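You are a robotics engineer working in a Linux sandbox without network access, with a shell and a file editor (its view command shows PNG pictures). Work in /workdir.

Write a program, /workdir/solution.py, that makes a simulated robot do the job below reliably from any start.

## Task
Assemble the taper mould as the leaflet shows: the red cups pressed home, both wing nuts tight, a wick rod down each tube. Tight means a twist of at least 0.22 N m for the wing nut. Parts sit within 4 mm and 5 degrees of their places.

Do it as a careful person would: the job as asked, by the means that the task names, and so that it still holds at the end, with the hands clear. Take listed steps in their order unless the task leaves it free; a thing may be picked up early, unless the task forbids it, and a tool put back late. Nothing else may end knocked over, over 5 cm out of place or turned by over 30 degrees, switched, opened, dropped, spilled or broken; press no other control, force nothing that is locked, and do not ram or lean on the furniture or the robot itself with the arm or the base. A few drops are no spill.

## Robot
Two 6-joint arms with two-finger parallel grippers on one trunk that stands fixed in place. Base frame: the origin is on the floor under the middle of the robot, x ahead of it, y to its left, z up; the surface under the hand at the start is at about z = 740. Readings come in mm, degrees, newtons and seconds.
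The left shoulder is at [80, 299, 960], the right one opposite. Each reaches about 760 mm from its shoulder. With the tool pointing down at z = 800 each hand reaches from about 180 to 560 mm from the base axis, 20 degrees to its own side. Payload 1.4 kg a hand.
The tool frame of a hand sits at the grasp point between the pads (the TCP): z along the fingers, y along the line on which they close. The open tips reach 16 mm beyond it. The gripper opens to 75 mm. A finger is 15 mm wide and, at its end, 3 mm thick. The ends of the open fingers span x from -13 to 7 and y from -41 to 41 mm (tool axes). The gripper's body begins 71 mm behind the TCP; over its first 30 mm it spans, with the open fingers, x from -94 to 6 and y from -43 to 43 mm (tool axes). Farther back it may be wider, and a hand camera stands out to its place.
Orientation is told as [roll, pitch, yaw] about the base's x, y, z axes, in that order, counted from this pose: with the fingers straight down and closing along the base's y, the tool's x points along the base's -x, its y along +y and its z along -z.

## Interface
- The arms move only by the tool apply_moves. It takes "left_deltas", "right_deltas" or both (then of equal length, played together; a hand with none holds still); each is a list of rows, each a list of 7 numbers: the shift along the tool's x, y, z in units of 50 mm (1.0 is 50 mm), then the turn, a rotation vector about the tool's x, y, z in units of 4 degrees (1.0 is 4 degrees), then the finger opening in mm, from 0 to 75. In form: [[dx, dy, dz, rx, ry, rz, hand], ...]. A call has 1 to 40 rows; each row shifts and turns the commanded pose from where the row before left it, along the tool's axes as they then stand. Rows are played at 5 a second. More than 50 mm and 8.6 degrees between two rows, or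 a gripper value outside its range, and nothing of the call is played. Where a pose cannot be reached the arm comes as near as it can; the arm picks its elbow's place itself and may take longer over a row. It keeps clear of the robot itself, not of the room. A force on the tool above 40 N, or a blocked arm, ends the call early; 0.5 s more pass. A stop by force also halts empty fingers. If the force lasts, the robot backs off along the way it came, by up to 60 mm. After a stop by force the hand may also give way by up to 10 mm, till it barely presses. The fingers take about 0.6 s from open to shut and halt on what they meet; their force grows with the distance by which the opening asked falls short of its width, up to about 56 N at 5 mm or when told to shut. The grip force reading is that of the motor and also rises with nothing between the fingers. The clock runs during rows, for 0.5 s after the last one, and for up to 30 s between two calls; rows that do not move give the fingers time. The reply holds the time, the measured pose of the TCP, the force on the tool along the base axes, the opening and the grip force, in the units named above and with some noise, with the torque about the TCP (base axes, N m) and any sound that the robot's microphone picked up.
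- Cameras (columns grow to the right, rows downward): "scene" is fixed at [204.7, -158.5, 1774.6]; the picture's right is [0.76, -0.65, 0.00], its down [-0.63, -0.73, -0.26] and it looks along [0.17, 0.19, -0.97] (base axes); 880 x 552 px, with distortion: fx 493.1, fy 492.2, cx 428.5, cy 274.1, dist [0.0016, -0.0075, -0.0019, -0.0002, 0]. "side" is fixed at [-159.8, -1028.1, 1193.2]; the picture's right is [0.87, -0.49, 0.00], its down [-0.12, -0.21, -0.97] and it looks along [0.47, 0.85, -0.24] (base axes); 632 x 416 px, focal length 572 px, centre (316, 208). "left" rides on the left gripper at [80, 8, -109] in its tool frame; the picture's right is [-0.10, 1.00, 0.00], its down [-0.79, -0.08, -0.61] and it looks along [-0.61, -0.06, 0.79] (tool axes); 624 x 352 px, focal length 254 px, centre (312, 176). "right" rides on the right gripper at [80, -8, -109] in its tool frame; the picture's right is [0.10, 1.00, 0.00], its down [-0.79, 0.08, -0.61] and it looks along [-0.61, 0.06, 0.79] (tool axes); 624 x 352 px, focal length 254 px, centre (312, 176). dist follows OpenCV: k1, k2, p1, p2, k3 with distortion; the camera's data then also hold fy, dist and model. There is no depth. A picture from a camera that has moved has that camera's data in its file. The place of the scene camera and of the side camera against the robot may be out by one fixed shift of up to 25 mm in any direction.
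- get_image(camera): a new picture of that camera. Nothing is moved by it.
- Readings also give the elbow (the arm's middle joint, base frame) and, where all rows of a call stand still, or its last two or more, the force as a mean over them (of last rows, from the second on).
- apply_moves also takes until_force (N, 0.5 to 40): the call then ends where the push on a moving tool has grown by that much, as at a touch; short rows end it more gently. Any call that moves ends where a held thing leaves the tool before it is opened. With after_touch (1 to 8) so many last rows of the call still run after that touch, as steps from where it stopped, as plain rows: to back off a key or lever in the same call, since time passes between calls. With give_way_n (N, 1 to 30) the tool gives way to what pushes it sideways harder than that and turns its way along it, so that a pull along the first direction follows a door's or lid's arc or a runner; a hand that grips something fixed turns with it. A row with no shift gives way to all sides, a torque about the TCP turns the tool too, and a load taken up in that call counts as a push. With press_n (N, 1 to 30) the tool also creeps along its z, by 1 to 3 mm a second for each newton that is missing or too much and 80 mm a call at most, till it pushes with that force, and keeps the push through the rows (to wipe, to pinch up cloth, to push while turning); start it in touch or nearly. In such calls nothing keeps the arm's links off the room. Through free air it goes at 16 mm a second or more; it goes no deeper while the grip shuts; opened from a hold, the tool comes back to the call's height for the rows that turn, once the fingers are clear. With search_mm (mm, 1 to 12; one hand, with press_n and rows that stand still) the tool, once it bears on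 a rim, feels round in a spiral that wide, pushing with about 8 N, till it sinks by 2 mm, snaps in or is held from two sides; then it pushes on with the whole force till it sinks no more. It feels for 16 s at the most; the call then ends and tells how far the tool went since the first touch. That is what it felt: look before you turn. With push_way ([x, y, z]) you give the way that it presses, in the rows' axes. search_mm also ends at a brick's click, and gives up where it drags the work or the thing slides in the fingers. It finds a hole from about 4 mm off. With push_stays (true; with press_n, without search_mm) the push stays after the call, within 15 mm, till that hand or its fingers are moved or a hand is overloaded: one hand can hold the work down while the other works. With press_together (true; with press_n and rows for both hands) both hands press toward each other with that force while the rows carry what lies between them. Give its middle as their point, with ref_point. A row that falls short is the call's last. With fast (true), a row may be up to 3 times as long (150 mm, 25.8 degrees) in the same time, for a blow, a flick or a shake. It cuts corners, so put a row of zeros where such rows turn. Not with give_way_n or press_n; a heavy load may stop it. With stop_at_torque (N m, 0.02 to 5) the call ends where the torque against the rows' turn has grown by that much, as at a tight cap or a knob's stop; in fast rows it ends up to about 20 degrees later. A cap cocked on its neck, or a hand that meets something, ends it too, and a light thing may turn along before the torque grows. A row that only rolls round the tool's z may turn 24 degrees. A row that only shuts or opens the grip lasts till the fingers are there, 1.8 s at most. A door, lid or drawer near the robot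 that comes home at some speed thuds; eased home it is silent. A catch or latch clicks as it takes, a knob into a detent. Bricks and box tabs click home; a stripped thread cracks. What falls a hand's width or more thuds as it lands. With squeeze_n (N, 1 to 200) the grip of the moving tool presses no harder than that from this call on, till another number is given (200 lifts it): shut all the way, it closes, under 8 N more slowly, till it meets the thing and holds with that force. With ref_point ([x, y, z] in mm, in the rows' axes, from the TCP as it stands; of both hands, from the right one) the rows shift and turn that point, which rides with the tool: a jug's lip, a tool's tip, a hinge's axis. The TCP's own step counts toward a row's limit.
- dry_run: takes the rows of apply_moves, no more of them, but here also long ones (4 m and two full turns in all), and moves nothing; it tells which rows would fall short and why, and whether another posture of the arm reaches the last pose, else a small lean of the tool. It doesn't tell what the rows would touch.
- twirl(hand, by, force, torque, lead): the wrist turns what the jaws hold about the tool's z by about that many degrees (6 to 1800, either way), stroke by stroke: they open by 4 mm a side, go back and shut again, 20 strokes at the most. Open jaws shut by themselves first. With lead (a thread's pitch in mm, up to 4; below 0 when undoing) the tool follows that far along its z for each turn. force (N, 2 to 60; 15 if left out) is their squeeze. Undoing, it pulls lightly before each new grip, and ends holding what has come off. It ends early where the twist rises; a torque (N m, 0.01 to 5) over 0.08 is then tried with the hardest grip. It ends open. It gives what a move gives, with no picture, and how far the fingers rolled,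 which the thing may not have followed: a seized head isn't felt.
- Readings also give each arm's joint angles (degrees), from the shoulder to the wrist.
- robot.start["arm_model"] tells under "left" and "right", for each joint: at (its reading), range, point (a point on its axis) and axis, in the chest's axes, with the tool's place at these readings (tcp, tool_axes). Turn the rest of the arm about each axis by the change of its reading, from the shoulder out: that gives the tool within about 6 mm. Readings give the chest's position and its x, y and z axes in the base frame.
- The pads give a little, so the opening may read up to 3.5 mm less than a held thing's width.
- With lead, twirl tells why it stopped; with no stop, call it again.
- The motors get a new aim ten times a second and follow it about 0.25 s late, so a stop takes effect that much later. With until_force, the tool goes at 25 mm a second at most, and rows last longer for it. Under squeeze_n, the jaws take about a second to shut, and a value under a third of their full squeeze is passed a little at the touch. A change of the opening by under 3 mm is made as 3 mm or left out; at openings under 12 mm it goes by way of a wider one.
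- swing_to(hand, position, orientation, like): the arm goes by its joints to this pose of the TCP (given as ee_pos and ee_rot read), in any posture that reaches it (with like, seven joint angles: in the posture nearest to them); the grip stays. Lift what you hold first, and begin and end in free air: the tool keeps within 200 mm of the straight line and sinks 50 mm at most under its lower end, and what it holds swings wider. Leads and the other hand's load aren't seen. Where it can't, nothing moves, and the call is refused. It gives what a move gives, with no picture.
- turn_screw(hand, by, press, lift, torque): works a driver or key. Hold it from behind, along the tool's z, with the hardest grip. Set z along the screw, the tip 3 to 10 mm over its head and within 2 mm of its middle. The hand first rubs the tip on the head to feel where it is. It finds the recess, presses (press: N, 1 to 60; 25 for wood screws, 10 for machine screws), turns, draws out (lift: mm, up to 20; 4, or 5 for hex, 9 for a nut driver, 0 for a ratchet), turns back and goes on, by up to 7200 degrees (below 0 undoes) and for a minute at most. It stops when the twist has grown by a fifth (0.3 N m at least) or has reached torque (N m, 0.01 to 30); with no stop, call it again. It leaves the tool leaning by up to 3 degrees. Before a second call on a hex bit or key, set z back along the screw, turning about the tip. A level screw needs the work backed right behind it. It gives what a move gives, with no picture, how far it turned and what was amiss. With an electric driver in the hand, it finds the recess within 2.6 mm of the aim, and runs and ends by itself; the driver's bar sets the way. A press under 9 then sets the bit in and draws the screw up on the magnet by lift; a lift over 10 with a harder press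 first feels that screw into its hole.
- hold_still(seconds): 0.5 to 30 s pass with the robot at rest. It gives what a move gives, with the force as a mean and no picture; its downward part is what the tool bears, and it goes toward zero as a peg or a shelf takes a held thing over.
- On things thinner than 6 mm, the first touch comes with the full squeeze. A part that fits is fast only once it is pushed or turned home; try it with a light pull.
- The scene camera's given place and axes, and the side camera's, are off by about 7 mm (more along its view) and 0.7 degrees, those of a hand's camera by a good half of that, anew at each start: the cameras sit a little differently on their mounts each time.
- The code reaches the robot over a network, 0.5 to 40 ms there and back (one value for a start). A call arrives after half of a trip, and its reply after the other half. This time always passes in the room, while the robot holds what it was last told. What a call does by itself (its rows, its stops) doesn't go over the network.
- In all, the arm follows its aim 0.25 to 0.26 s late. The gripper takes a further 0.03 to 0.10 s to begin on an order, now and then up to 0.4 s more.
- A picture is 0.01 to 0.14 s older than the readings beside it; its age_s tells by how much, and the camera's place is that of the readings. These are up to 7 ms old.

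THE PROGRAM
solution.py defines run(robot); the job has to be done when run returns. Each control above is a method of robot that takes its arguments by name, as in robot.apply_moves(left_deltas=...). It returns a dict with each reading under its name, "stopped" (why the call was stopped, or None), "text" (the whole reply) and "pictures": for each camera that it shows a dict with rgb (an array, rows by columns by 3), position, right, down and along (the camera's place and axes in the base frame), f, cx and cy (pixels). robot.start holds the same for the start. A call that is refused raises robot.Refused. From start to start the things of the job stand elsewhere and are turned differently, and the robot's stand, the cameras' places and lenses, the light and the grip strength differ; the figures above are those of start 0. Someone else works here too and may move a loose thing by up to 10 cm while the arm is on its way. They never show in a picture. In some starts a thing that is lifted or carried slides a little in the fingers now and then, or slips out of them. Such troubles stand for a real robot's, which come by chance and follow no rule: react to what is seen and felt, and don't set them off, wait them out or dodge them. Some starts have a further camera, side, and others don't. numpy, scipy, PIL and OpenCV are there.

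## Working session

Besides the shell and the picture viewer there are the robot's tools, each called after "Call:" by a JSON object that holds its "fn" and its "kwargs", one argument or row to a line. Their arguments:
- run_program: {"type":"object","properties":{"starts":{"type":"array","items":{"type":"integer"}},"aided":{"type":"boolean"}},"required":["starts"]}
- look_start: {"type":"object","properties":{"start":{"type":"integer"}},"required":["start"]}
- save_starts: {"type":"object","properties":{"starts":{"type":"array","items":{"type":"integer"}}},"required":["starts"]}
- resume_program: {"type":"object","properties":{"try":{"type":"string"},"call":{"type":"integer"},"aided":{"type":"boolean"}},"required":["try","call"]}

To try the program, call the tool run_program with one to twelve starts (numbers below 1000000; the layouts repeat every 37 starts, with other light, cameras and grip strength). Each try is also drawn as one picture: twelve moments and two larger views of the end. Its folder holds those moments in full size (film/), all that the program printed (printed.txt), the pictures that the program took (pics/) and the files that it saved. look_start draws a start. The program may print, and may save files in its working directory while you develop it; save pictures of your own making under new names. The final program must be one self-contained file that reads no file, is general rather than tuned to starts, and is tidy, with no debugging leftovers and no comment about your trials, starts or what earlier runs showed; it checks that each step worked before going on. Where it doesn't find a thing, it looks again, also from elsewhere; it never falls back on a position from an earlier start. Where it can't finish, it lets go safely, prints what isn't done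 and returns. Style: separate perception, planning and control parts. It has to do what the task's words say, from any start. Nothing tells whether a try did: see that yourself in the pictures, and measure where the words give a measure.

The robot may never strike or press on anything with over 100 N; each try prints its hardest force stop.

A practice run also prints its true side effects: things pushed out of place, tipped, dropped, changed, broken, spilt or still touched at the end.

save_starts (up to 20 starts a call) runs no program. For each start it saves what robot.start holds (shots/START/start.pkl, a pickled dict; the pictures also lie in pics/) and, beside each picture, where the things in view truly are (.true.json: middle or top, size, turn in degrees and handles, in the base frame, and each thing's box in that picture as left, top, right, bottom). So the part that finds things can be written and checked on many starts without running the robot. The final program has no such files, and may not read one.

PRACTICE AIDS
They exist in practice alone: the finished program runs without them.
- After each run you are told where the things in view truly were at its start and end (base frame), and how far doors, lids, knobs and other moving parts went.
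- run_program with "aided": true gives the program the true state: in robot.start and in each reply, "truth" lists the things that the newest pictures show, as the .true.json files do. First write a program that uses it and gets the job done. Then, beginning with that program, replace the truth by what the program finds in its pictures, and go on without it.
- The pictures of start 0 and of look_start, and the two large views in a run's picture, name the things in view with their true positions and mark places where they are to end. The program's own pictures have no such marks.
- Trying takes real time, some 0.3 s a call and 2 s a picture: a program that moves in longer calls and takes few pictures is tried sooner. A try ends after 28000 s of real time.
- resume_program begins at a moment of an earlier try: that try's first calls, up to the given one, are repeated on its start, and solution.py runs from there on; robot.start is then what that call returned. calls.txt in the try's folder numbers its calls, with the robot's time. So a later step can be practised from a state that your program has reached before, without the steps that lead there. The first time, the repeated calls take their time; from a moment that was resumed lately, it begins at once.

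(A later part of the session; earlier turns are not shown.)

```bash
cd /workdir/dev; cat src/f_parts.py
```

```text
# ======================================================================================================
# Perception: the parts
# ======================================================================================================

WORK_AREA = np.array([(-250, -480), (250, 480)])
LEAFLET = corners((-2, -210, 0), (4, 210, 297))
TUBE_RIM, CUP_BORE = 11.1, 13.3


def mat_colour(view):
    """The mat's log colour in this view; None if too little of it shows."""
    points, signs = colour_marks()
    points = points[(signs > 0) & view.shows(points)]
    return np.median(np.log(view.sample(view.rgb, view.project(points)) + 12.0), 0) if len(points) > 25 else None


def likeness(view, colour):
    """For each pixel, from -50 to 100, how well it, set against the mat, has the colour of a kind of part."""
    if not view.likenesses:
        tints = cv2.GaussianBlur(np.log(view.rgb + np.float32(12)), (0, 0), 0.7) - np.float32(view.mat_colour)
        red, yellow, light = tints[..., 0] - tints[..., 1], tints[..., 1] - tints[..., 2], tints[..., 2]
        metal = np.min([(light - 0.25) / 2, 0.34 - red, 0.05 - yellow, 0.3 + yellow], 0)
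        brass = np.minimum(yellow - 0.33, 0.75 - red)
        margins = {RED: red - 0.66, BRASS: brass, BLUE: -0.3 - yellow, BRIGHT: metal,
                   MIRROR: np.min([0.42 - red, 0.11 - yellow, 0.3 + yellow], 0)}
        view.likenesses = {key: np.clip(margin * 1500, -50, 100).astype(np.int8) for key, margin in margins.items()}
    return view.likenesses[colour]


def find_leaflet(view):
    """The leaflet that leans behind the board, as a list of pieces."""
    x, y, yaw = grid(np.arange(175, 280, 5.0), np.arange(-200, 201, 8.0), np.arange(-16, 17, 4) * DEG)
    frames = pose(about(EZ, yaw) @ about(EY, 25 * DEG), np.c_[x, y, np.full(len(x), TABLE_TOP)])
    along, up = grid(np.r_[-230, -218, np.linspace(-202, 202, 13), 218, 230], [-20, -8, 8, 20, 50, 80])
    points = carry(frames, np.c_[np.minimum(up, 0), along, np.maximum(up, 0)])
    signs = np.where((abs(along) < 210) & (up > 0), 1, -1)
    scores = (view.sample(likeness(view, BRIGHT), view.project(points)) > 0) * view.shows(points) @ signs
    return [carry(frames[scores.argmax()], LEAFLET)] if scores.max() > 0.3 * (signs > 0).sum() else []


def ground(points):
    """The height of what a part would lie on at these points."""
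    height = np.full(points.shape[:-1], TABLE_TOP, np.float32)
    x, y = points[..., 0], points[..., 1]
    for low, high in bounds([BOARD, BASE, BLOCK, RACK] + RESTS):
        if x.max() > low[0] and x.min() < high[0] and y.max() > low[1] and y.min() < high[1]:
            inset = np.minimum(np.minimum(x - low[0], high[0] - x), np.minimum(y - low[1], high[1] - y))
            height = np.maximum(height, np.minimum(high[2], low[2] + 40 * (inset - 1.5)))
    return height


def lowered(kind, frames):
    """The poses, raised or lowered till the part touches the ground."""
    points = carry(frames, kind.wires)
    return shifted(frames, (ground(points) - points[..., 2]).max(-1)[..., None] * EZ)


def level_around(kind, middle):
    ring = middle + (kind.radius + 4) * heading(np.arange(12) * np.pi / 6)
    return np.ptp(ground(np.r_[ring, (ring + middle) / 2])) < 1


class Patch:
    """The part of a picture round a place, in coarse cells, for trying many poses of a part at once."""

    def __init__(self, view, kind, middle, screens):
        self.view, self.kind = view, kind
        self.side = 2 * int((1.2 * kind.radius + 10) / kind.grain)
        self.cell = kind.grain * view.scale(middle)
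        self.origin = view.project(middle) - self.cell * self.side / 2
        pixels = self.origin + self.cell * (np.stack(grid(*[np.arange(self.side)] * 2), 1) + 0.5)
        points = pos(view.camera) + view.ray(pixels) * view.depth(middle)
        near = screens[(screens[:, 0] < points.max(0) + 250).all(1) & (screens[:, 1] > points.min(0) - 250).all(1)]
        self.open = (view.shows_pixels(pixels) & ~view.behind(points, near)).astype(np.float32)
        values = view.sample(likeness(view, MIRROR if kind is TUBE else kind.colour), pixels) / np.float32(100)
        if kind is ROD:
            values = np.maximum(values, view.sample(likeness(view, BRASS), pixels) / np.float32(300))
        if kind is TUBE:
            light = np.log(view.sample(view.rgb, pixels)[:, 2] + np.float32(12)).reshape(self.side, -1)
            ridge = cv2.morphologyEx(light, cv2.MORPH_TOPHAT, cv2.getStructuringElement(cv2.MORPH_ELLIPSE, (13, 13)))
            values = np.clip(np.minimum(values, 8 * (ridge.ravel() - 0.2)), -0.5, 1)
        self.values = values * self.open
        self.weight = np.clip(self.cell / 2, 0.2, 2)

    def covered(self, frames, points):
        to_camera = (invert(self.view.camera) @ frames).astype(np.float32)
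        seen = carry(to_camera, points)
        shift = self.view.centre - self.origin + self.view.lens_shift_at(self.origin)
        cells = (seen[..., :2] / np.maximum(seen[..., 2:], 1) * np.float32(self.view.focal / self.cell)
                 + np.float32(shift / self.cell))
        cells = np.clip(cells, 0, self.side - 1).astype(np.int32)
        covered = np.zeros((len(frames), self.side ** 2), np.float32)
        covered[np.arange(len(frames))[:, None], cells[..., 0] * self.side + cells[..., 1]] = 1
        return covered

    def scores(self, frames):
        batches = np.array_split(frames, len(frames) // 100 + 1)
        return np.concatenate([self.covered(batch, self.kind.skin) @ self.values for batch in batches])

    def evidence(self, frame):
        """The share of the part that is in sight, and the share of that which has the part's colour."""
        points = self.kind.skin
        covered = self.covered(frame[None], points[points[:, 2] > -15] if self.kind is ROD else points)[0]
        inner, outer = (cv2.dilate(covered.reshape(self.side, -1), np.ones((n, n))).ravel() for n in (5, 9))
        filled, spilt = (cells @ (self.values > 0.34) / max(cells @ self.open, 1) for cells in (covered, outer - inner))
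        return covered @ self.open / covered.sum(), filled - spilt * (2 if self.kind is TUBE else 0.5)


def rim_evidence(view, centres, screens=None, axes=np.eye(3)):
    """For tube rims at these centres: the share in sight, and how well a thin bright ring shows there."""
    spokes = heading(np.arange(16) * np.pi / 8) @ axes.T
    light = view.cue(BRIGHT)
    rings = [centres[:, None] + radius * spokes for radius in (TUBE_RIM, TUBE_RIM - 4, TUBE_RIM + 4)]
    rim, inner, outer = (cv2.remap(light, view.project(ring).astype(np.float32), None, cv2.INTER_LINEAR)
                         for ring in rings)
    seen = view.shows(rings[0]) & view.shows(rings[2]) & (unit(pos(view.camera) - rings[0]) @ axes[:, 2] > 0.5)
    if screens is not None:
        seen &= ~view.behind(rings[0].reshape(-1, 3), screens).reshape(seen.shape)
    ridge = np.clip((rim - np.maximum(inner, outer)) / 0.2, -0.5, 1)
    ridge[view.sample(likeness(view, RED), view.project(rings[0])) > 0] = 0
    return seen.mean(1), 1.2 * (ridge * seen).sum(1) / np.maximum(seen.sum(1), 1)


def standing_tubes(view):
    """Poses at which a view shows the rim of a tube that stands on the mat, the clearest first."""
    top = MAT_TOP + 82
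    light = view.cue(BRIGHT)
    ridges = (cv2.morphologyEx(light, cv2.MORPH_TOPHAT, np.ones((3 + 2 * int(2 * view.scale(top * EZ)),) * 2)) > 0.15)
    x, y = grid(np.arange(-170, 190, 1.5), np.arange(-400, 400, 1.5))
    floor, shape = np.c_[x, y, np.full(len(x), top)], (len(np.unique(x)), -1)
    marked = (view.sample(ridges, view.project(floor)) & view.shows(floor)).reshape(shape).astype(np.float32)
    ring = (abs(norm(np.stack(np.mgrid[-9:10, -9:10], -1)) * 1.5 - TUBE_RIM) < 1.0).astype(np.float32)
    votes = cv2.filter2D(marked, -1, ring / ring.sum()).ravel()
    centres = floor[np.argsort(-votes)[:min(4000, (votes > 0.25).sum())]]
    frames = []
    if len(centres):
        share, quality = rim_evidence(view, centres)
        quality = quality * (share > 0.75)
        while quality.max() > 0.5 and len(frames) < 8:
            best = centres[quality.argmax()]
            frames.append(pose(position=best - 41 * EZ))
            quality[norm(centres - best) < 20] = 0
    return frames


def racked_rod(x, yaw=np.pi / 2):
    return pose(about(EZ, yaw), (x, RACK[:, 1].mean(), MAT_TOP - ROD.vertices[:, 2].min()))


def resting_plate():
    return pose(about(EZ, np.pi / 2), np.concatenate(RESTS).mean(0) * (1, 0, 0) + (RESTS[0][:, 2].max() + 4) * EZ)


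def standing_rods(view):
    """The poses that suit a view best for rods in the holes of the rack."""
    frames = []
    for x in RACK_HOLES:
        turned = racked_rod(x, np.arange(0, 180, 10) * DEG)
        if view.shows(pos(turned[0])):
            frames.append(turned[Patch(view, ROD, pos(turned[0]), FIXED_SCREENS).scores(turned).argmax()])
    return frames


def stands(part, kind):
    return part.kind is kind and part.tilt < 25 * DEG


def evidence(view, part, screens):
    """How much of a part a view should show, and how well it does show it there (both from 0 to 1)."""
    if view.depth(part.middle) < 50 or norm(view.project(part.middle) - view.centre) > norm(view.size):
        return 0.0, 0.0
    findings = [] if stands(part, TUBE) else [Patch(view, part.kind, part.middle, screens).evidence(part.frame)]
    if part.kind is TUBE:
        end = part.frame @ pose(about(EX, np.pi * (axis_of(part.frame) @ (pos(view.camera) - part.middle) < 0)))
        x, y = grid(*[np.arange(-2, 2.1, 1.0)] * 2)
        share, quality = rim_evidence(view, carry(end, np.c_[x, y, np.full(len(x), 41)]), screens, rot(end))
        findings.append((share.mean(), quality.max()))
    return max(findings, key=lambda finding: finding[1] * (finding[0] > 0.5))


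def blobs(view, kind, known):
    """The middle pixels of the patches of a kind's colour that no known piece explains, the largest first."""
    mask = view.paint(((likeness(view, kind.colour) > 0) & (view.free > 0)).astype(np.uint8), known, 0, 2)
    if view.scale(MAT_TOP * EZ + pos(view.camera) * (1, 1, 0)) > 0.8:
        mask = cv2.morphologyEx(mask, cv2.MORPH_OPEN, np.ones((3, 3)))
    _, _, stats, pixels = cv2.connectedComponentsWithStats(mask)
    places = view.at_height(pixels, MAT_TOP + 10)
    sizes = stats[:, cv2.CC_STAT_AREA] / view.scale(places) ** 2 / (len(kind.skin) * (0.7 * kind.grain) ** 2 / 4)
    inside = ((places[:, :2] > WORK_AREA[0]) & (places[:, :2] < WORK_AREA[1])).all(1)
    order = [i for i in np.argsort(-np.minimum(sizes, 1)) if i and inside[i] and 0.12 < sizes[i] < 6]
    return pixels[order[:8]]


def attitudes(kind, any_way):
    """Orientations to try for a part: as it rests on level ground, or leaning in any way."""
    yaws = about(EZ, np.arange(0, 360, 15 if kind is not PLATE else 5) * DEG)
    resting = np.concatenate([yaws @ swing(up, EZ) for up in kind.rests[kind is TUBE:]])
    if not any_way:
        return resting
    yaw, tilt, spin = grid(np.arange(0, 360, 24) * DEG, np.arange(25, 160, 22) * DEG,
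                           np.arange(0, 1 if kind.round else 180, 22.5) * DEG)
    return np.r_[resting, about(EZ, yaw) @ about(EX, tilt) @ about(EZ, spin)]


def nearest_rest(kind, frames):
    """For each pose, the direction that would point up if the part settled, in the board's frame."""
    ups = rot(frames)[..., 2, :]
    rests = np.r_[kind.rests, np.array(kind.rests) * (-1, -1, 1 if kind is NUT else -1)] + 0 * ups[..., None, :]
    if kind.round:
        rests[..., 1, :] = unit(ups * (1, 1, 0) + 1e-6 * EX)
    nearest = np.take_along_axis(rests, (rests * ups[..., None, :]).sum(-1).argmax(-1)[..., None, None], -2)
    return (rot(frames) @ np.swapaxes(nearest, -1, -2))[..., 0]


def unrest(kind, frames):
    return angle_between(nearest_rest(kind, frames), EZ)


def levelled(kind, frame):
    middle, rotation = carry(frame, kind.middle), swing(nearest_rest(kind, frame), EZ) @ rot(frame)
    return pose(rotation, middle - rotation @ kind.middle)


def hollowness(view, frames):
    """For the end of a cup that faces the camera: how much darker it is inside its rim, and how well it shows.

    The latter is negative where that end is the one that should be closed.
    """
    facing = (unit(pos(view.camera) - pos(frames)) * axis_of(frames)).sum(-1)
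    end = 15 * np.sign(facing)[:, None, None] * axis_of(frames)[:, None]
    spokes = heading(np.arange(16) * np.pi / 8)
    rim, bore = (carry(frames, ring) + end for ring in (14.3 * spokes, np.r_[10.5 * spokes, 6 * spokes[::2]]))
    seen = (view.shows(rim) & (view.sample(likeness(view, RED), view.project(rim)) > 0)).mean(1)
    rim, bore = (np.log(view.sample(view.rgb, view.project(ring))[..., 0] + 12.0) for ring in (rim, bore))
    step = np.percentile(rim, 30, axis=1) - np.percentile(bore, 15, axis=1)
    return np.clip(step / 0.5, 0, 1), np.sign(facing) * np.clip((abs(facing) - 0.25) / 0.3, 0, 1) * seen ** 2


def search_pose(kind, views, ray_origin, ray, screens, random):
    """The pose, on the ground and near a ray, at which a part suits the colours in the views best."""
    def onto_ray(frames):
        for _ in range(2):
            middles = carry(frames, kind.middle)
            on_ray = ray_origin + ray * ((middles[:, 2] - ray_origin[2]) / ray[2])[:, None]
            frames = lowered(kind, shifted(frames, on_ray - middles))
        return frames

    def rate(frames):
        scores = sum(patch.weight * patch.scores(frames) for patch in patches)
        for patch in patches * (kind is CUP):
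            step, shown = hollowness(patch.view, frames)
            scores += 20 * patch.weight * step * np.maximum(shown, 0) * (axis_of(frames)[:, 2] > 0.5)
        middles = carry(frames, kind.middle)
        unlikely = 0.08 * np.minimum(unrest(kind, frames) / (12 * DEG), 1) + 0.01 * (middles[:, 2] - ground(middles))
        return scores - abs(scores) * unlikely

    rough = ray_origin + ray * (MAT_TOP + 5 - ray_origin[2]) / ray[2]
    any_way = kind is NUT or (kind is CUP and not level_around(kind, rough))
    frames = onto_ray(lowered(kind, pose(attitudes(kind, any_way), rough)))
    middle = np.median(carry(frames, kind.middle), 0)
    patches = [Patch(view, kind, middle, screens) for view in views]
    scores = rate(frames)
    for size in (1.0, 0.8, 0.6, 0.4, 0.25):
        kept = np.argsort(-scores)[:int(4 + 20 * size ** 2)]
        parents = frames[np.resize(kept, 120)]
        steps = random.normal(size=(120, 6)) * size * np.r_[4, 4, 0, np.full(3, min(10, 220 / kind.radius) * DEG)]
        steps[:, 3:5] *= any_way * (random.random((120, 1)) < 0.6)
        children = nudged(parents, steps)
        children = shifted(children, steps[:, :3] + carry(parents, kind.middle) - carry(children, kind.middle))
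        children = lowered(kind, children)
        frames, scores = np.r_[frames[kept], children], np.r_[scores[kept], rate(children)]
    return frames[scores.argmax()]


def turn_top_up(part):
    """Makes the open end of a cup, or the upper end of a tube, its top."""
    votes = axis_of(part.frame)[2] + 0.1
    if part.kind is CUP:
        findings = [(*hollowness(view, part.frame[None]), view.scale(part.middle)) for view in part.views]
        seen = sum((2 * step[0] - 1) * shown[0] * scale ** 2 for step, shown, scale in findings)
        votes = 1e-3 * votes + (seen if abs(seen) > part.assurance else part.assurance)
        part.assurance = min(abs(votes), 1.0)
    part.frame = part.frame @ pose(about(EX, np.pi * (part.kind.round and votes < 0)))


def part_edges(view, kind, frame):
    """The edges that a part with this pose shows in a view."""
    pieces = [carry(frame, piece) for piece in kind.pieces]
    end = np.sign(axis_of(frame) @ (pos(view.camera) - pos(frame)))
    upper = frame if end > 0 else frame @ pose(about(EX, np.pi))
    facing = abs(unit(pos(view.camera) - carry(upper, kind.vertices[:, 2].max() * EZ)) @ axis_of(frame)) > 0.3
    edges = [silhouette_edges(view, pieces[:2] if kind is ROD else pieces, MIRROR if kind is TUBE else kind.colour)]
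    if kind is CUP and end > 0 and facing:
        edges.append(moved_edges(frame, circle_edges(15 * EZ, CUP_BORE, HOLE_IN_WOOD)))
    if kind is TUBE and facing:
        rims = np.r_[circle_edges(41 * EZ, 12, BRIGHT, 32), circle_edges(41 * EZ, 10.2, -np.array(BRIGHT), 32)]
        edges = edges * int(abs(axis_of(frame)[2]) < 0.5) + [moved_edges(upper, rims)]
    if kind is PLATE:
        holes = [circle_edges((x, 0, 4), 13.3, DARK) for x in SOCKETS]
        edges.append(moved_edges(upper, np.concatenate(holes)))
    return np.concatenate(edges)


def fit_part(part, starts, doubt, screens, reaches=(5, 3, 2)):
    """The best fit of a part to the edges in its views, of those that begin at these poses."""
    def outline(view, frame):
        edges = part_edges(view, part.kind, frame)
        return edges[~view.behind(edges[:, 0], screens)]

    fits = [fit_pose(part.views, outline, start, doubt, reaches) for start in starts]
    return max(fits, key=lambda fit: 3 * fit.found - fit.sought)


def fit_lying_tube(part, frames, screens):
    """Shifts a lying tube from these poses, along itself and across, to where its edges suit best.

    Its colour tells little, as it mirrors what lies round it.
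    """
    def best(frames, across, along):
        sides = unit(np.cross(axis_of(frames), EZ))
        starts = shifted(frames, along[:, None, None] * axis_of(frames) + across[:, None, None] * sides)
        starts = lowered(TUBE, starts.reshape(-1, 4, 4))
        return fit_part(part, starts, spread((5, 5, 0.3), (0.2, 0.2, 10)), screens, (9, 4, 2)).frame[None]

    frames = best(np.array(frames), *grid([-7, 0, 7], [-18, 0, 18]))
    frames = best(frames, *grid([0], np.arange(-30, 31, 6)))
    return best(frames, *grid([-4, 0, 4], [-4, 0, 4]))[0]


def aligned(kind, frame, like):
    """Of the poses that look the same for a kind of part, the nearest to another."""
    if kind.round and axis_of(frame) @ axis_of(like) < 0:
        frame = frame @ pose(about(EX, np.pi))
    if kind.round:
        return pose(swing(axis_of(like), axis_of(frame)) @ rot(like), pos(frame))
    return frame @ pose(about(EZ, np.pi * (frame[:3, 0] @ like[:3, 0] < 0)))


def outline_share(view, part, screens):
    """The share of a part's outline that a view shows about where it should be."""
    fit = fit_part(Part(part.kind, part.frame, [view]), [part.frame], spread((2, 2, 0.5), (1, 1, 4)), screens)
    return fit.found / max(fit.sought, 20)


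def fit_held(view, seat, kind, frame, opening):
    """The pose of a held part in the tool's frame. It is thought to be the given one, but may have slid or swung."""
    close = copy.copy(view)
    close.camera, close.free = seat, np.ones_like(view.free)
    part, screens = Part(kind, frame, [close]), bounds(finger_pieces(opening) + HAND_BODY)
    doubt, pads = spread((1.2, 0.6, 1.2), (1.0, 2.0, 1.0)), pose(position=(-1, 0, 8))
    fit = fit_part(part, [frame], doubt, screens, (6, 3, 2))
    if fit.share < 0.45:
        x, z, swung = grid([-4, 0, 4], [-5, 0, 5], np.arange(-3, 4) * min(250 / kind.radius, 13) * DEG)
        moves = pads @ pose(about(EY, swung), np.c_[x, 0 * x, z]) @ invert(pads)
        other = fit_part(part, moves @ frame, doubt, screens, (6, 3, 2))
        fit = other if other.share > 0.6 and other.found > fit.found + 15 else fit
    return fit
```

```bash
cd /workdir/dev; cat src/g_workspace.py src/h_clearance.py
```

```text
# ======================================================================================================
# Perception: what is known of the table
# ======================================================================================================


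class Interrupted(Exception):
    """A step didn't go as planned."""


class Workspace:
    """The parts that lie about or sit in the mould, kept up to date from every picture."""

    def __init__(self, board, random):
        self.random, self.platform = random, carry(invert(board), PLATFORM)
        self.parts, self.held, self.leaflet, self.views, self.mat_colours = [], None, None, [], {}
        self.lost = {kind: MAT_TOP * EZ for kind in KINDS}  # where to begin a search that is due

    def loose(self, kind):
        return [part for part in self.parts if part.kind is kind and part.place is None]

    def mounted(self, kind):
        return {part.place: part for part in self.parts if part.kind is kind and part.place is not None}

    def free_places(self, kind):
        return [place for place in range(kind.count) if place not in self.mounted(kind)]

    def missing(self, kind):
        return sum(part.kind is kind for part in self.parts + [self.held] if part) < kind.count

    def lose(self, part):
        self.lost[part.kind] = part.middle
        if part in self.parts:
            self.parts.remove(part)

    def pieces(self, but=None):
        return [piece for part in self.parts if part is not but for piece in part.pieces]

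    def pieces_in_mould(self):
        return [piece for part in self.parts if part.place is not None for piece in part.pieces]

    def screens(self, but=None):
        return np.r_[FIXED_SCREENS, bounds(self.pieces(but), -1)]

    def prepare(self, view, camera):
        """Readies a view for judging colours. Tells whether that worked."""
        colour = mat_colour(view)
        view.mat_colour = self.mat_colours[camera] = self.mat_colours.get(camera) if colour is None else colour
        if view.mat_colour is not None and self.leaflet is None:
            self.leaflet = find_leaflet(view)
        view.hide((self.leaflet or []) + [self.platform], 4)
        return view.mat_colour is not None

    def disturb(self, part):
        """Forgets the pictures so far, as a part may have moved since."""
        self.views, part.views, part.sharp = [], [], False

    def take_in(self, view):
        """Drops the parts that a new view belies, and adds those that it shows besides."""
        self.views = self.views[-15:] + [view]
        for part in [part for part in self.parts if part.place is None]:
            share, quality = evidence(view, part, self.screens(part))
            if share > 0.5 and quality < 0.5 and outline_share(view, part, self.screens(part)) > 0.36:
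                quality = 0.5
            closest = all(view.scale(part.middle) > 1.2 * other.scale(part.middle) for other in part.views)
            if share > 0.6 and quality < (0.5 if closest else 0.4 if view.scale(part.middle) > 1.1 else 0.15):
                self.lose(part)
            elif share > 0.5 and quality > 0.4:
                self._add_view(part, view)
        self._find_mounted(view)
        self._consider(Part(PLATE, resting_plate()), view)
        for frame in standing_rods(view):
            self._consider(Part(ROD, frame), view)
        for kind in KINDS:
            if self._expects(kind):
                self._seek(kind, view)
        for frame in standing_tubes(view):
            self._consider(Part(TUBE, frame), view)

    def _expects(self, kind):
        """Whether a further part of a kind may lie about. One that seems to be known may yet prove a mistake."""
        held = self.held is not None and self.held.kind is kind
        return self.missing(kind) if kind is PLATE else len(self.mounted(kind)) + held < kind.count

    def _seek(self, kind, view):
        tried = []
        for _ in range(10):
            known = self.pieces() + POSTS + [BASE, BLOCK] * (kind in (TUBE, PLATE))
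            fresh = [pixel for pixel in blobs(view, kind, known) if all(norm(pixel - old) > 3 for old in tried)]
            if not fresh:
                return
            tried.append(fresh[0])
            frame = search_pose(kind, [view], pos(view.camera), view.ray(fresh[0]), self.screens(), self.random)
            self._consider(Part(kind, frame), view)

    def _consider(self, part, view):
        if not self._expects(part.kind) or any(norm(other.middle - part.middle) < 20 for other in self.parts):
            return
        share, quality = evidence(view, part, self.screens())
        if share > 0.35 and quality > 0.5:
            for other in self.views:
                share, quality = evidence(other, part, self.screens())
                if other is view or (share > 0.5 and quality > 0.4):
                    self._add_view(part, other)
            turn_top_up(part)
            self.parts.append(part)

    @staticmethod
    def _add_view(part, view):
        """Keeps the three views that tell most: close ones, and those from other sides."""
        left, part.views, part.sharp = part.views + [view], [], False
        while left and len(part.views) < 3:
            def worth(candidate):
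                apart = [angle_between(pos(candidate.camera) - part.middle, pos(kept.camera) - part.middle)
                         for kept in part.views]
                return candidate.scale(part.middle) * (0.4 + min(apart + [0.6]))
            part.views.append(left.pop(int(np.argmax([worth(candidate) for candidate in left]))))

    def _shown_in_place(self, part, view):
        """How much of a mounted part a view should show, and how well its colour and its outline do show there.

        Takes note of how a nut or a rod is turned, and how high a nut stands.
        """
        screens = self.screens(part)
        if part.kind in (NUT, ROD) and view.shows(part.middle):
            heights = np.linspace(THREAD_END, THREAD_START, 4) if part.kind is NUT else pos(part.frame)[2:]
            yaw, height = grid(np.arange(0, 180, 5) * DEG, heights)
            frames = pose(about(EZ, yaw), np.c_[0 * yaw, 0 * yaw + part.frame[1, 3], height])
            best = frames[np.argsort(-Patch(view, part.kind, part.middle, screens).scores(frames))[:8]]
            fit = fit_part(Part(part.kind, part.frame, [view]), best, spread((0.6, 0.6, 1.5), (1, 1, 5)), screens)
            height = np.clip(pos(fit.frame)[2], heights[0], heights[-1])
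            part.frame = pose(about(EZ, yaw_of(fit.frame)), (0, part.frame[1, 3], height))
        return *evidence(view, part, screens), outline_share(view, part, screens)

    def confirm(self, part, view):
        """Checks in a view that a part sits in its place."""
        if view is not None:
            share, quality, outline = self._shown_in_place(part, view)
            if share > 0.3 and quality < 0.2 and outline < 0.3:
                self.lose(part)
                raise Interrupted(f"the {part.kind.name} isn't in its place")

    def _find_mounted(self, view):
        """Looks in their places for missing parts of the kind whose turn it is."""
        for kind in [kind for kind in ORDER if self.free_places(kind)][:1]:
            for place in self.free_places(kind):
                part = Part(kind, PLACES[kind][place], place=place)
                if self.missing(kind) and view.shows(part.middle) and view.scale(part.middle) > 0.7:
                    if min(self._shown_in_place(part, view)) > 0.55:
                        self.parts.append(part)

    def sharpen(self, part):
        """Finds a loose part's pose as well as its views allow."""
        kind, screens, before = part.kind, self.screens(part), part.frame
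        if part.sharp or not part.views:
            return
        if not (stands(part, TUBE) or stands(part, ROD) or kind is PLATE):
            eye = pos(part.views[0].camera)
            part.frame = search_pose(kind, part.views, eye, part.middle - eye, screens, self.random)
        resting = kind is not NUT and unrest(kind, part.frame) < 9 * DEG
        if resting:
            part.frame = lowered(kind, levelled(kind, part.frame))
        doubt = spread((3, 3, 0.3), (0.2, 0.2, 8)) if resting else spread((2, 2, 1.5), 8)
        starts = [aligned(kind, part.frame, before)]
        if kind is TUBE and not stands(part, TUBE):
            starts = [fit_lying_tube(part, starts + [before], screens)]
        part.frame, part.sharp = aligned(kind, fit_part(part, starts, doubt, screens).frame, before), True
        if kind is CUP:
            turn_top_up(part)
# ======================================================================================================
# Planning: reach, clearance and routes
# ======================================================================================================

TABLE = corners((-260, -900, 700), (700, 900, TABLE_TOP))
FLOORS = [TABLE, BOARD, BASE, BLOCK] + RESTS
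FIXTURES = [RACK] + POSTS + [cylinder(radius, MAT_TOP, top, (x, y), 8) for x, y, radius, top in PEGS]
LEAST_GAP, GOOD_GAP, TRAVEL_GAP = 3.0, 9.0, 14.0
LEAST_BEND = 22 * DEG
FINGERTIP_BALL = 5.0  # only the balls of the fingertips are smaller than this


class Obstacles:
    """Convex pieces to keep clear of. The fingertips may come closer to the floors than to the others."""

    def __init__(self, pieces, floors=FLOORS):
        self.pieces = [(piece.min(0), piece.max(0), faces(piece).astype(np.float32), is_floor)
                       for group, is_floor in ((pieces, False), (floors, True)) for piece in group]

    def gaps(self, balls, at_work=False):
        """The least gap, up to a little over the one for travel, for each set of balls (x, y, z, radius)."""
        flat, far = balls.reshape(-1, 4).astype(np.float32), TRAVEL_GAP + 1
        gaps = np.full(len(flat), far, np.float32)
        lows, highs = (np.ascontiguousarray(flat[:, :3].T + sign * (flat[:, 3] + far)) for sign in (-1, 1))
        low_most, high_most = lows.min(1, initial=np.inf), highs.max(1, initial=-np.inf)
        for low, high, planes, is_floor in self.pieces:
            if (low < high_most).all() and (high > low_most).all():
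                near = np.flatnonzero((lows[2] < high[2]) & (lows[1] < high[1]) & (highs[1] > low[1]))
                near = near[(lows[0, near] < high[0]) & (highs[0, near] > low[0])]
                heights = (planes[:, :3] @ flat[near, :3].T + planes[:, 3:]).max(0) - flat[near, 3]
                if is_floor and at_work:
                    heights = np.where(flat[near, 3] < FINGERTIP_BALL, 5 + 4 * heights, heights)
                gaps[near] = np.minimum(gaps[near], heights)
        return gaps.reshape(balls.shape[:-1]).min(-1)


def hand_balls():
    """Balls that fill the shut hand, and for each the side to which it moves as the hand opens."""
    levels, balls = np.array(FINGER_LEVELS[::-1]), []
    for z in (14.7, 10, 4, -3, -11, -21, -33, -47, -62):
        back, radius = np.interp(z, levels[:, 0], levels[:, 1]), np.interp(z, levels[:, 0], levels[:, 2]) / 2
        for x in np.linspace(back + radius, FINGER_FRONT - radius, int((FINGER_FRONT - back) / (2 * radius + 4)) + 2):
            balls += [(x, side * radius, z, radius + 0.02 * (14.7 - z), side) for side in (1, -1)]
    balls += [(x, y, -84, 19, 0) for x in (-80, -56, -32, -8) for y in (-29, 0, 29)]
    balls += [(-44, 0, z, 36, 0) for z in (-115, -145)] + [(x, 0, -117, 12, 0) for x in (5, 25, 45, 65)]
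    return np.array(balls + [(87, y, -119, 24, 0) for y in (-6, 6)])


HAND_BALLS = hand_balls()


def arm_balls(model, joints, opening, load=np.zeros((0, 3))):
    """Balls that fill the hand, the wrist and the forearm at these joint readings, with a load's points."""
    points, axes, tool = chain(joints + model.joint_errors(joints, 0.0))
    hand = HAND_BALLS[:, :3] + np.asarray(opening)[..., None, None] / 2 * HAND_BALLS[:, 4:] * EY
    elbow, pitch, lean = points[..., 2, :], points[..., 3, :], points[..., 4, :]
    links = [lean, lean + 60 * axes[..., 4, :], pitch, 0.75 * pitch + 0.25 * elbow, 0.5 * pitch + 0.5 * elbow]
    centres = np.concatenate([carry(tool, hand), np.stack(links, -2), carry(tool, load)], -2)
    radii = np.r_[HAND_BALLS[:, 3], 40, 40, 42, 36, 36, np.zeros(len(load))]
    return np.concatenate([carry(model.shoulder(), centres), radii[:, None] + 0 * centres[..., :1]], -1)


def strain(model, joints):
    """A cost for postures near the ends of the arm's reach; infinite beyond them."""
    both = np.stack([joints, joints + model.joint_errors(joints, 0.0)])
    margin = np.minimum(both - JOINT_LOW, JOINT_HIGH - both).min((0, -1))
    margin = np.minimum(margin - 3 * DEG, joints[..., 2] + np.pi / 2 - LEAST_BEND)
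    margin = np.minimum(margin, 70 * DEG - abs(joints[..., 4]))
    return np.where(margin > 0, np.maximum(1 - margin / (12 * DEG), 0) ** 2, np.inf)


def slant(tools):
    return angle_between(axis_of(tools), -EZ)


def raised(joints, heights):
    """The joints with the hand so much higher, or as near to that as the arm gets."""
    tools = shifted(forward(joints), heights[..., None] * EZ)
    for _ in range(3):
        lifted, stretch = inverse(tools)
        lack = np.maximum((UPPER_ARM + FOREARM) * (1 - np.cos(LEAST_BEND / 2)) - stretch, 0)
        tools = shifted(tools, -1.1 * lack[..., None] * heading(lifted[..., 0]))
    lifted = np.clip(inverse(tools)[0], JOINT_LOW + 2 * DEG, JOINT_HIGH - 2 * DEG)
    lifted[..., 4:] = joints[..., 4:]
    return lifted


def upper_hull(heights):
    """The lowest arch that passes over all these evenly spaced heights."""
    first, last, between = np.ix_(*[np.arange(len(heights))] * 3)
    chords = heights[first] + (heights[last] - heights[first]) * (between - first) / np.maximum(last - first, 1)
    return np.where((first <= between) & (between <= last), chords, 0).max((0, 1))


def route(model, start, goal, opening, load, obstacles):
    """Joint readings that lead from one posture to another in an arch over everything."""
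    count = int(np.clip(abs(goal - start).max() / (2.5 * DEG), 3, 48))
    direct, heights = np.linspace(start, goal, count), np.arange(0, 260, 12.0)
    postures = raised(direct[:, None] + 0 * heights[:, None], heights + 0 * direct[:, :1])
    gaps = obstacles.gaps(arm_balls(model, postures, opening, load))
    tight = gaps < np.minimum(TRAVEL_GAP, gaps.max(1, keepdims=True))
    needed = np.where(tight.any(1), heights[np.minimum(len(heights) - np.argmax(tight[:, ::-1], 1), len(heights) - 1)], 0)
    arch = upper_hull(np.maximum(needed, np.maximum(np.r_[needed[1:], 0], np.r_[0, needed[:-1]])))
    climb, sink = np.arange(0, arch[0], 10), np.arange(0, arch[-1], 10)[::-1]
    return raised(direct[np.r_[0 * climb, np.arange(count), 0 * sink - 1].astype(int)], np.r_[climb, arch, sink])[1:]
```

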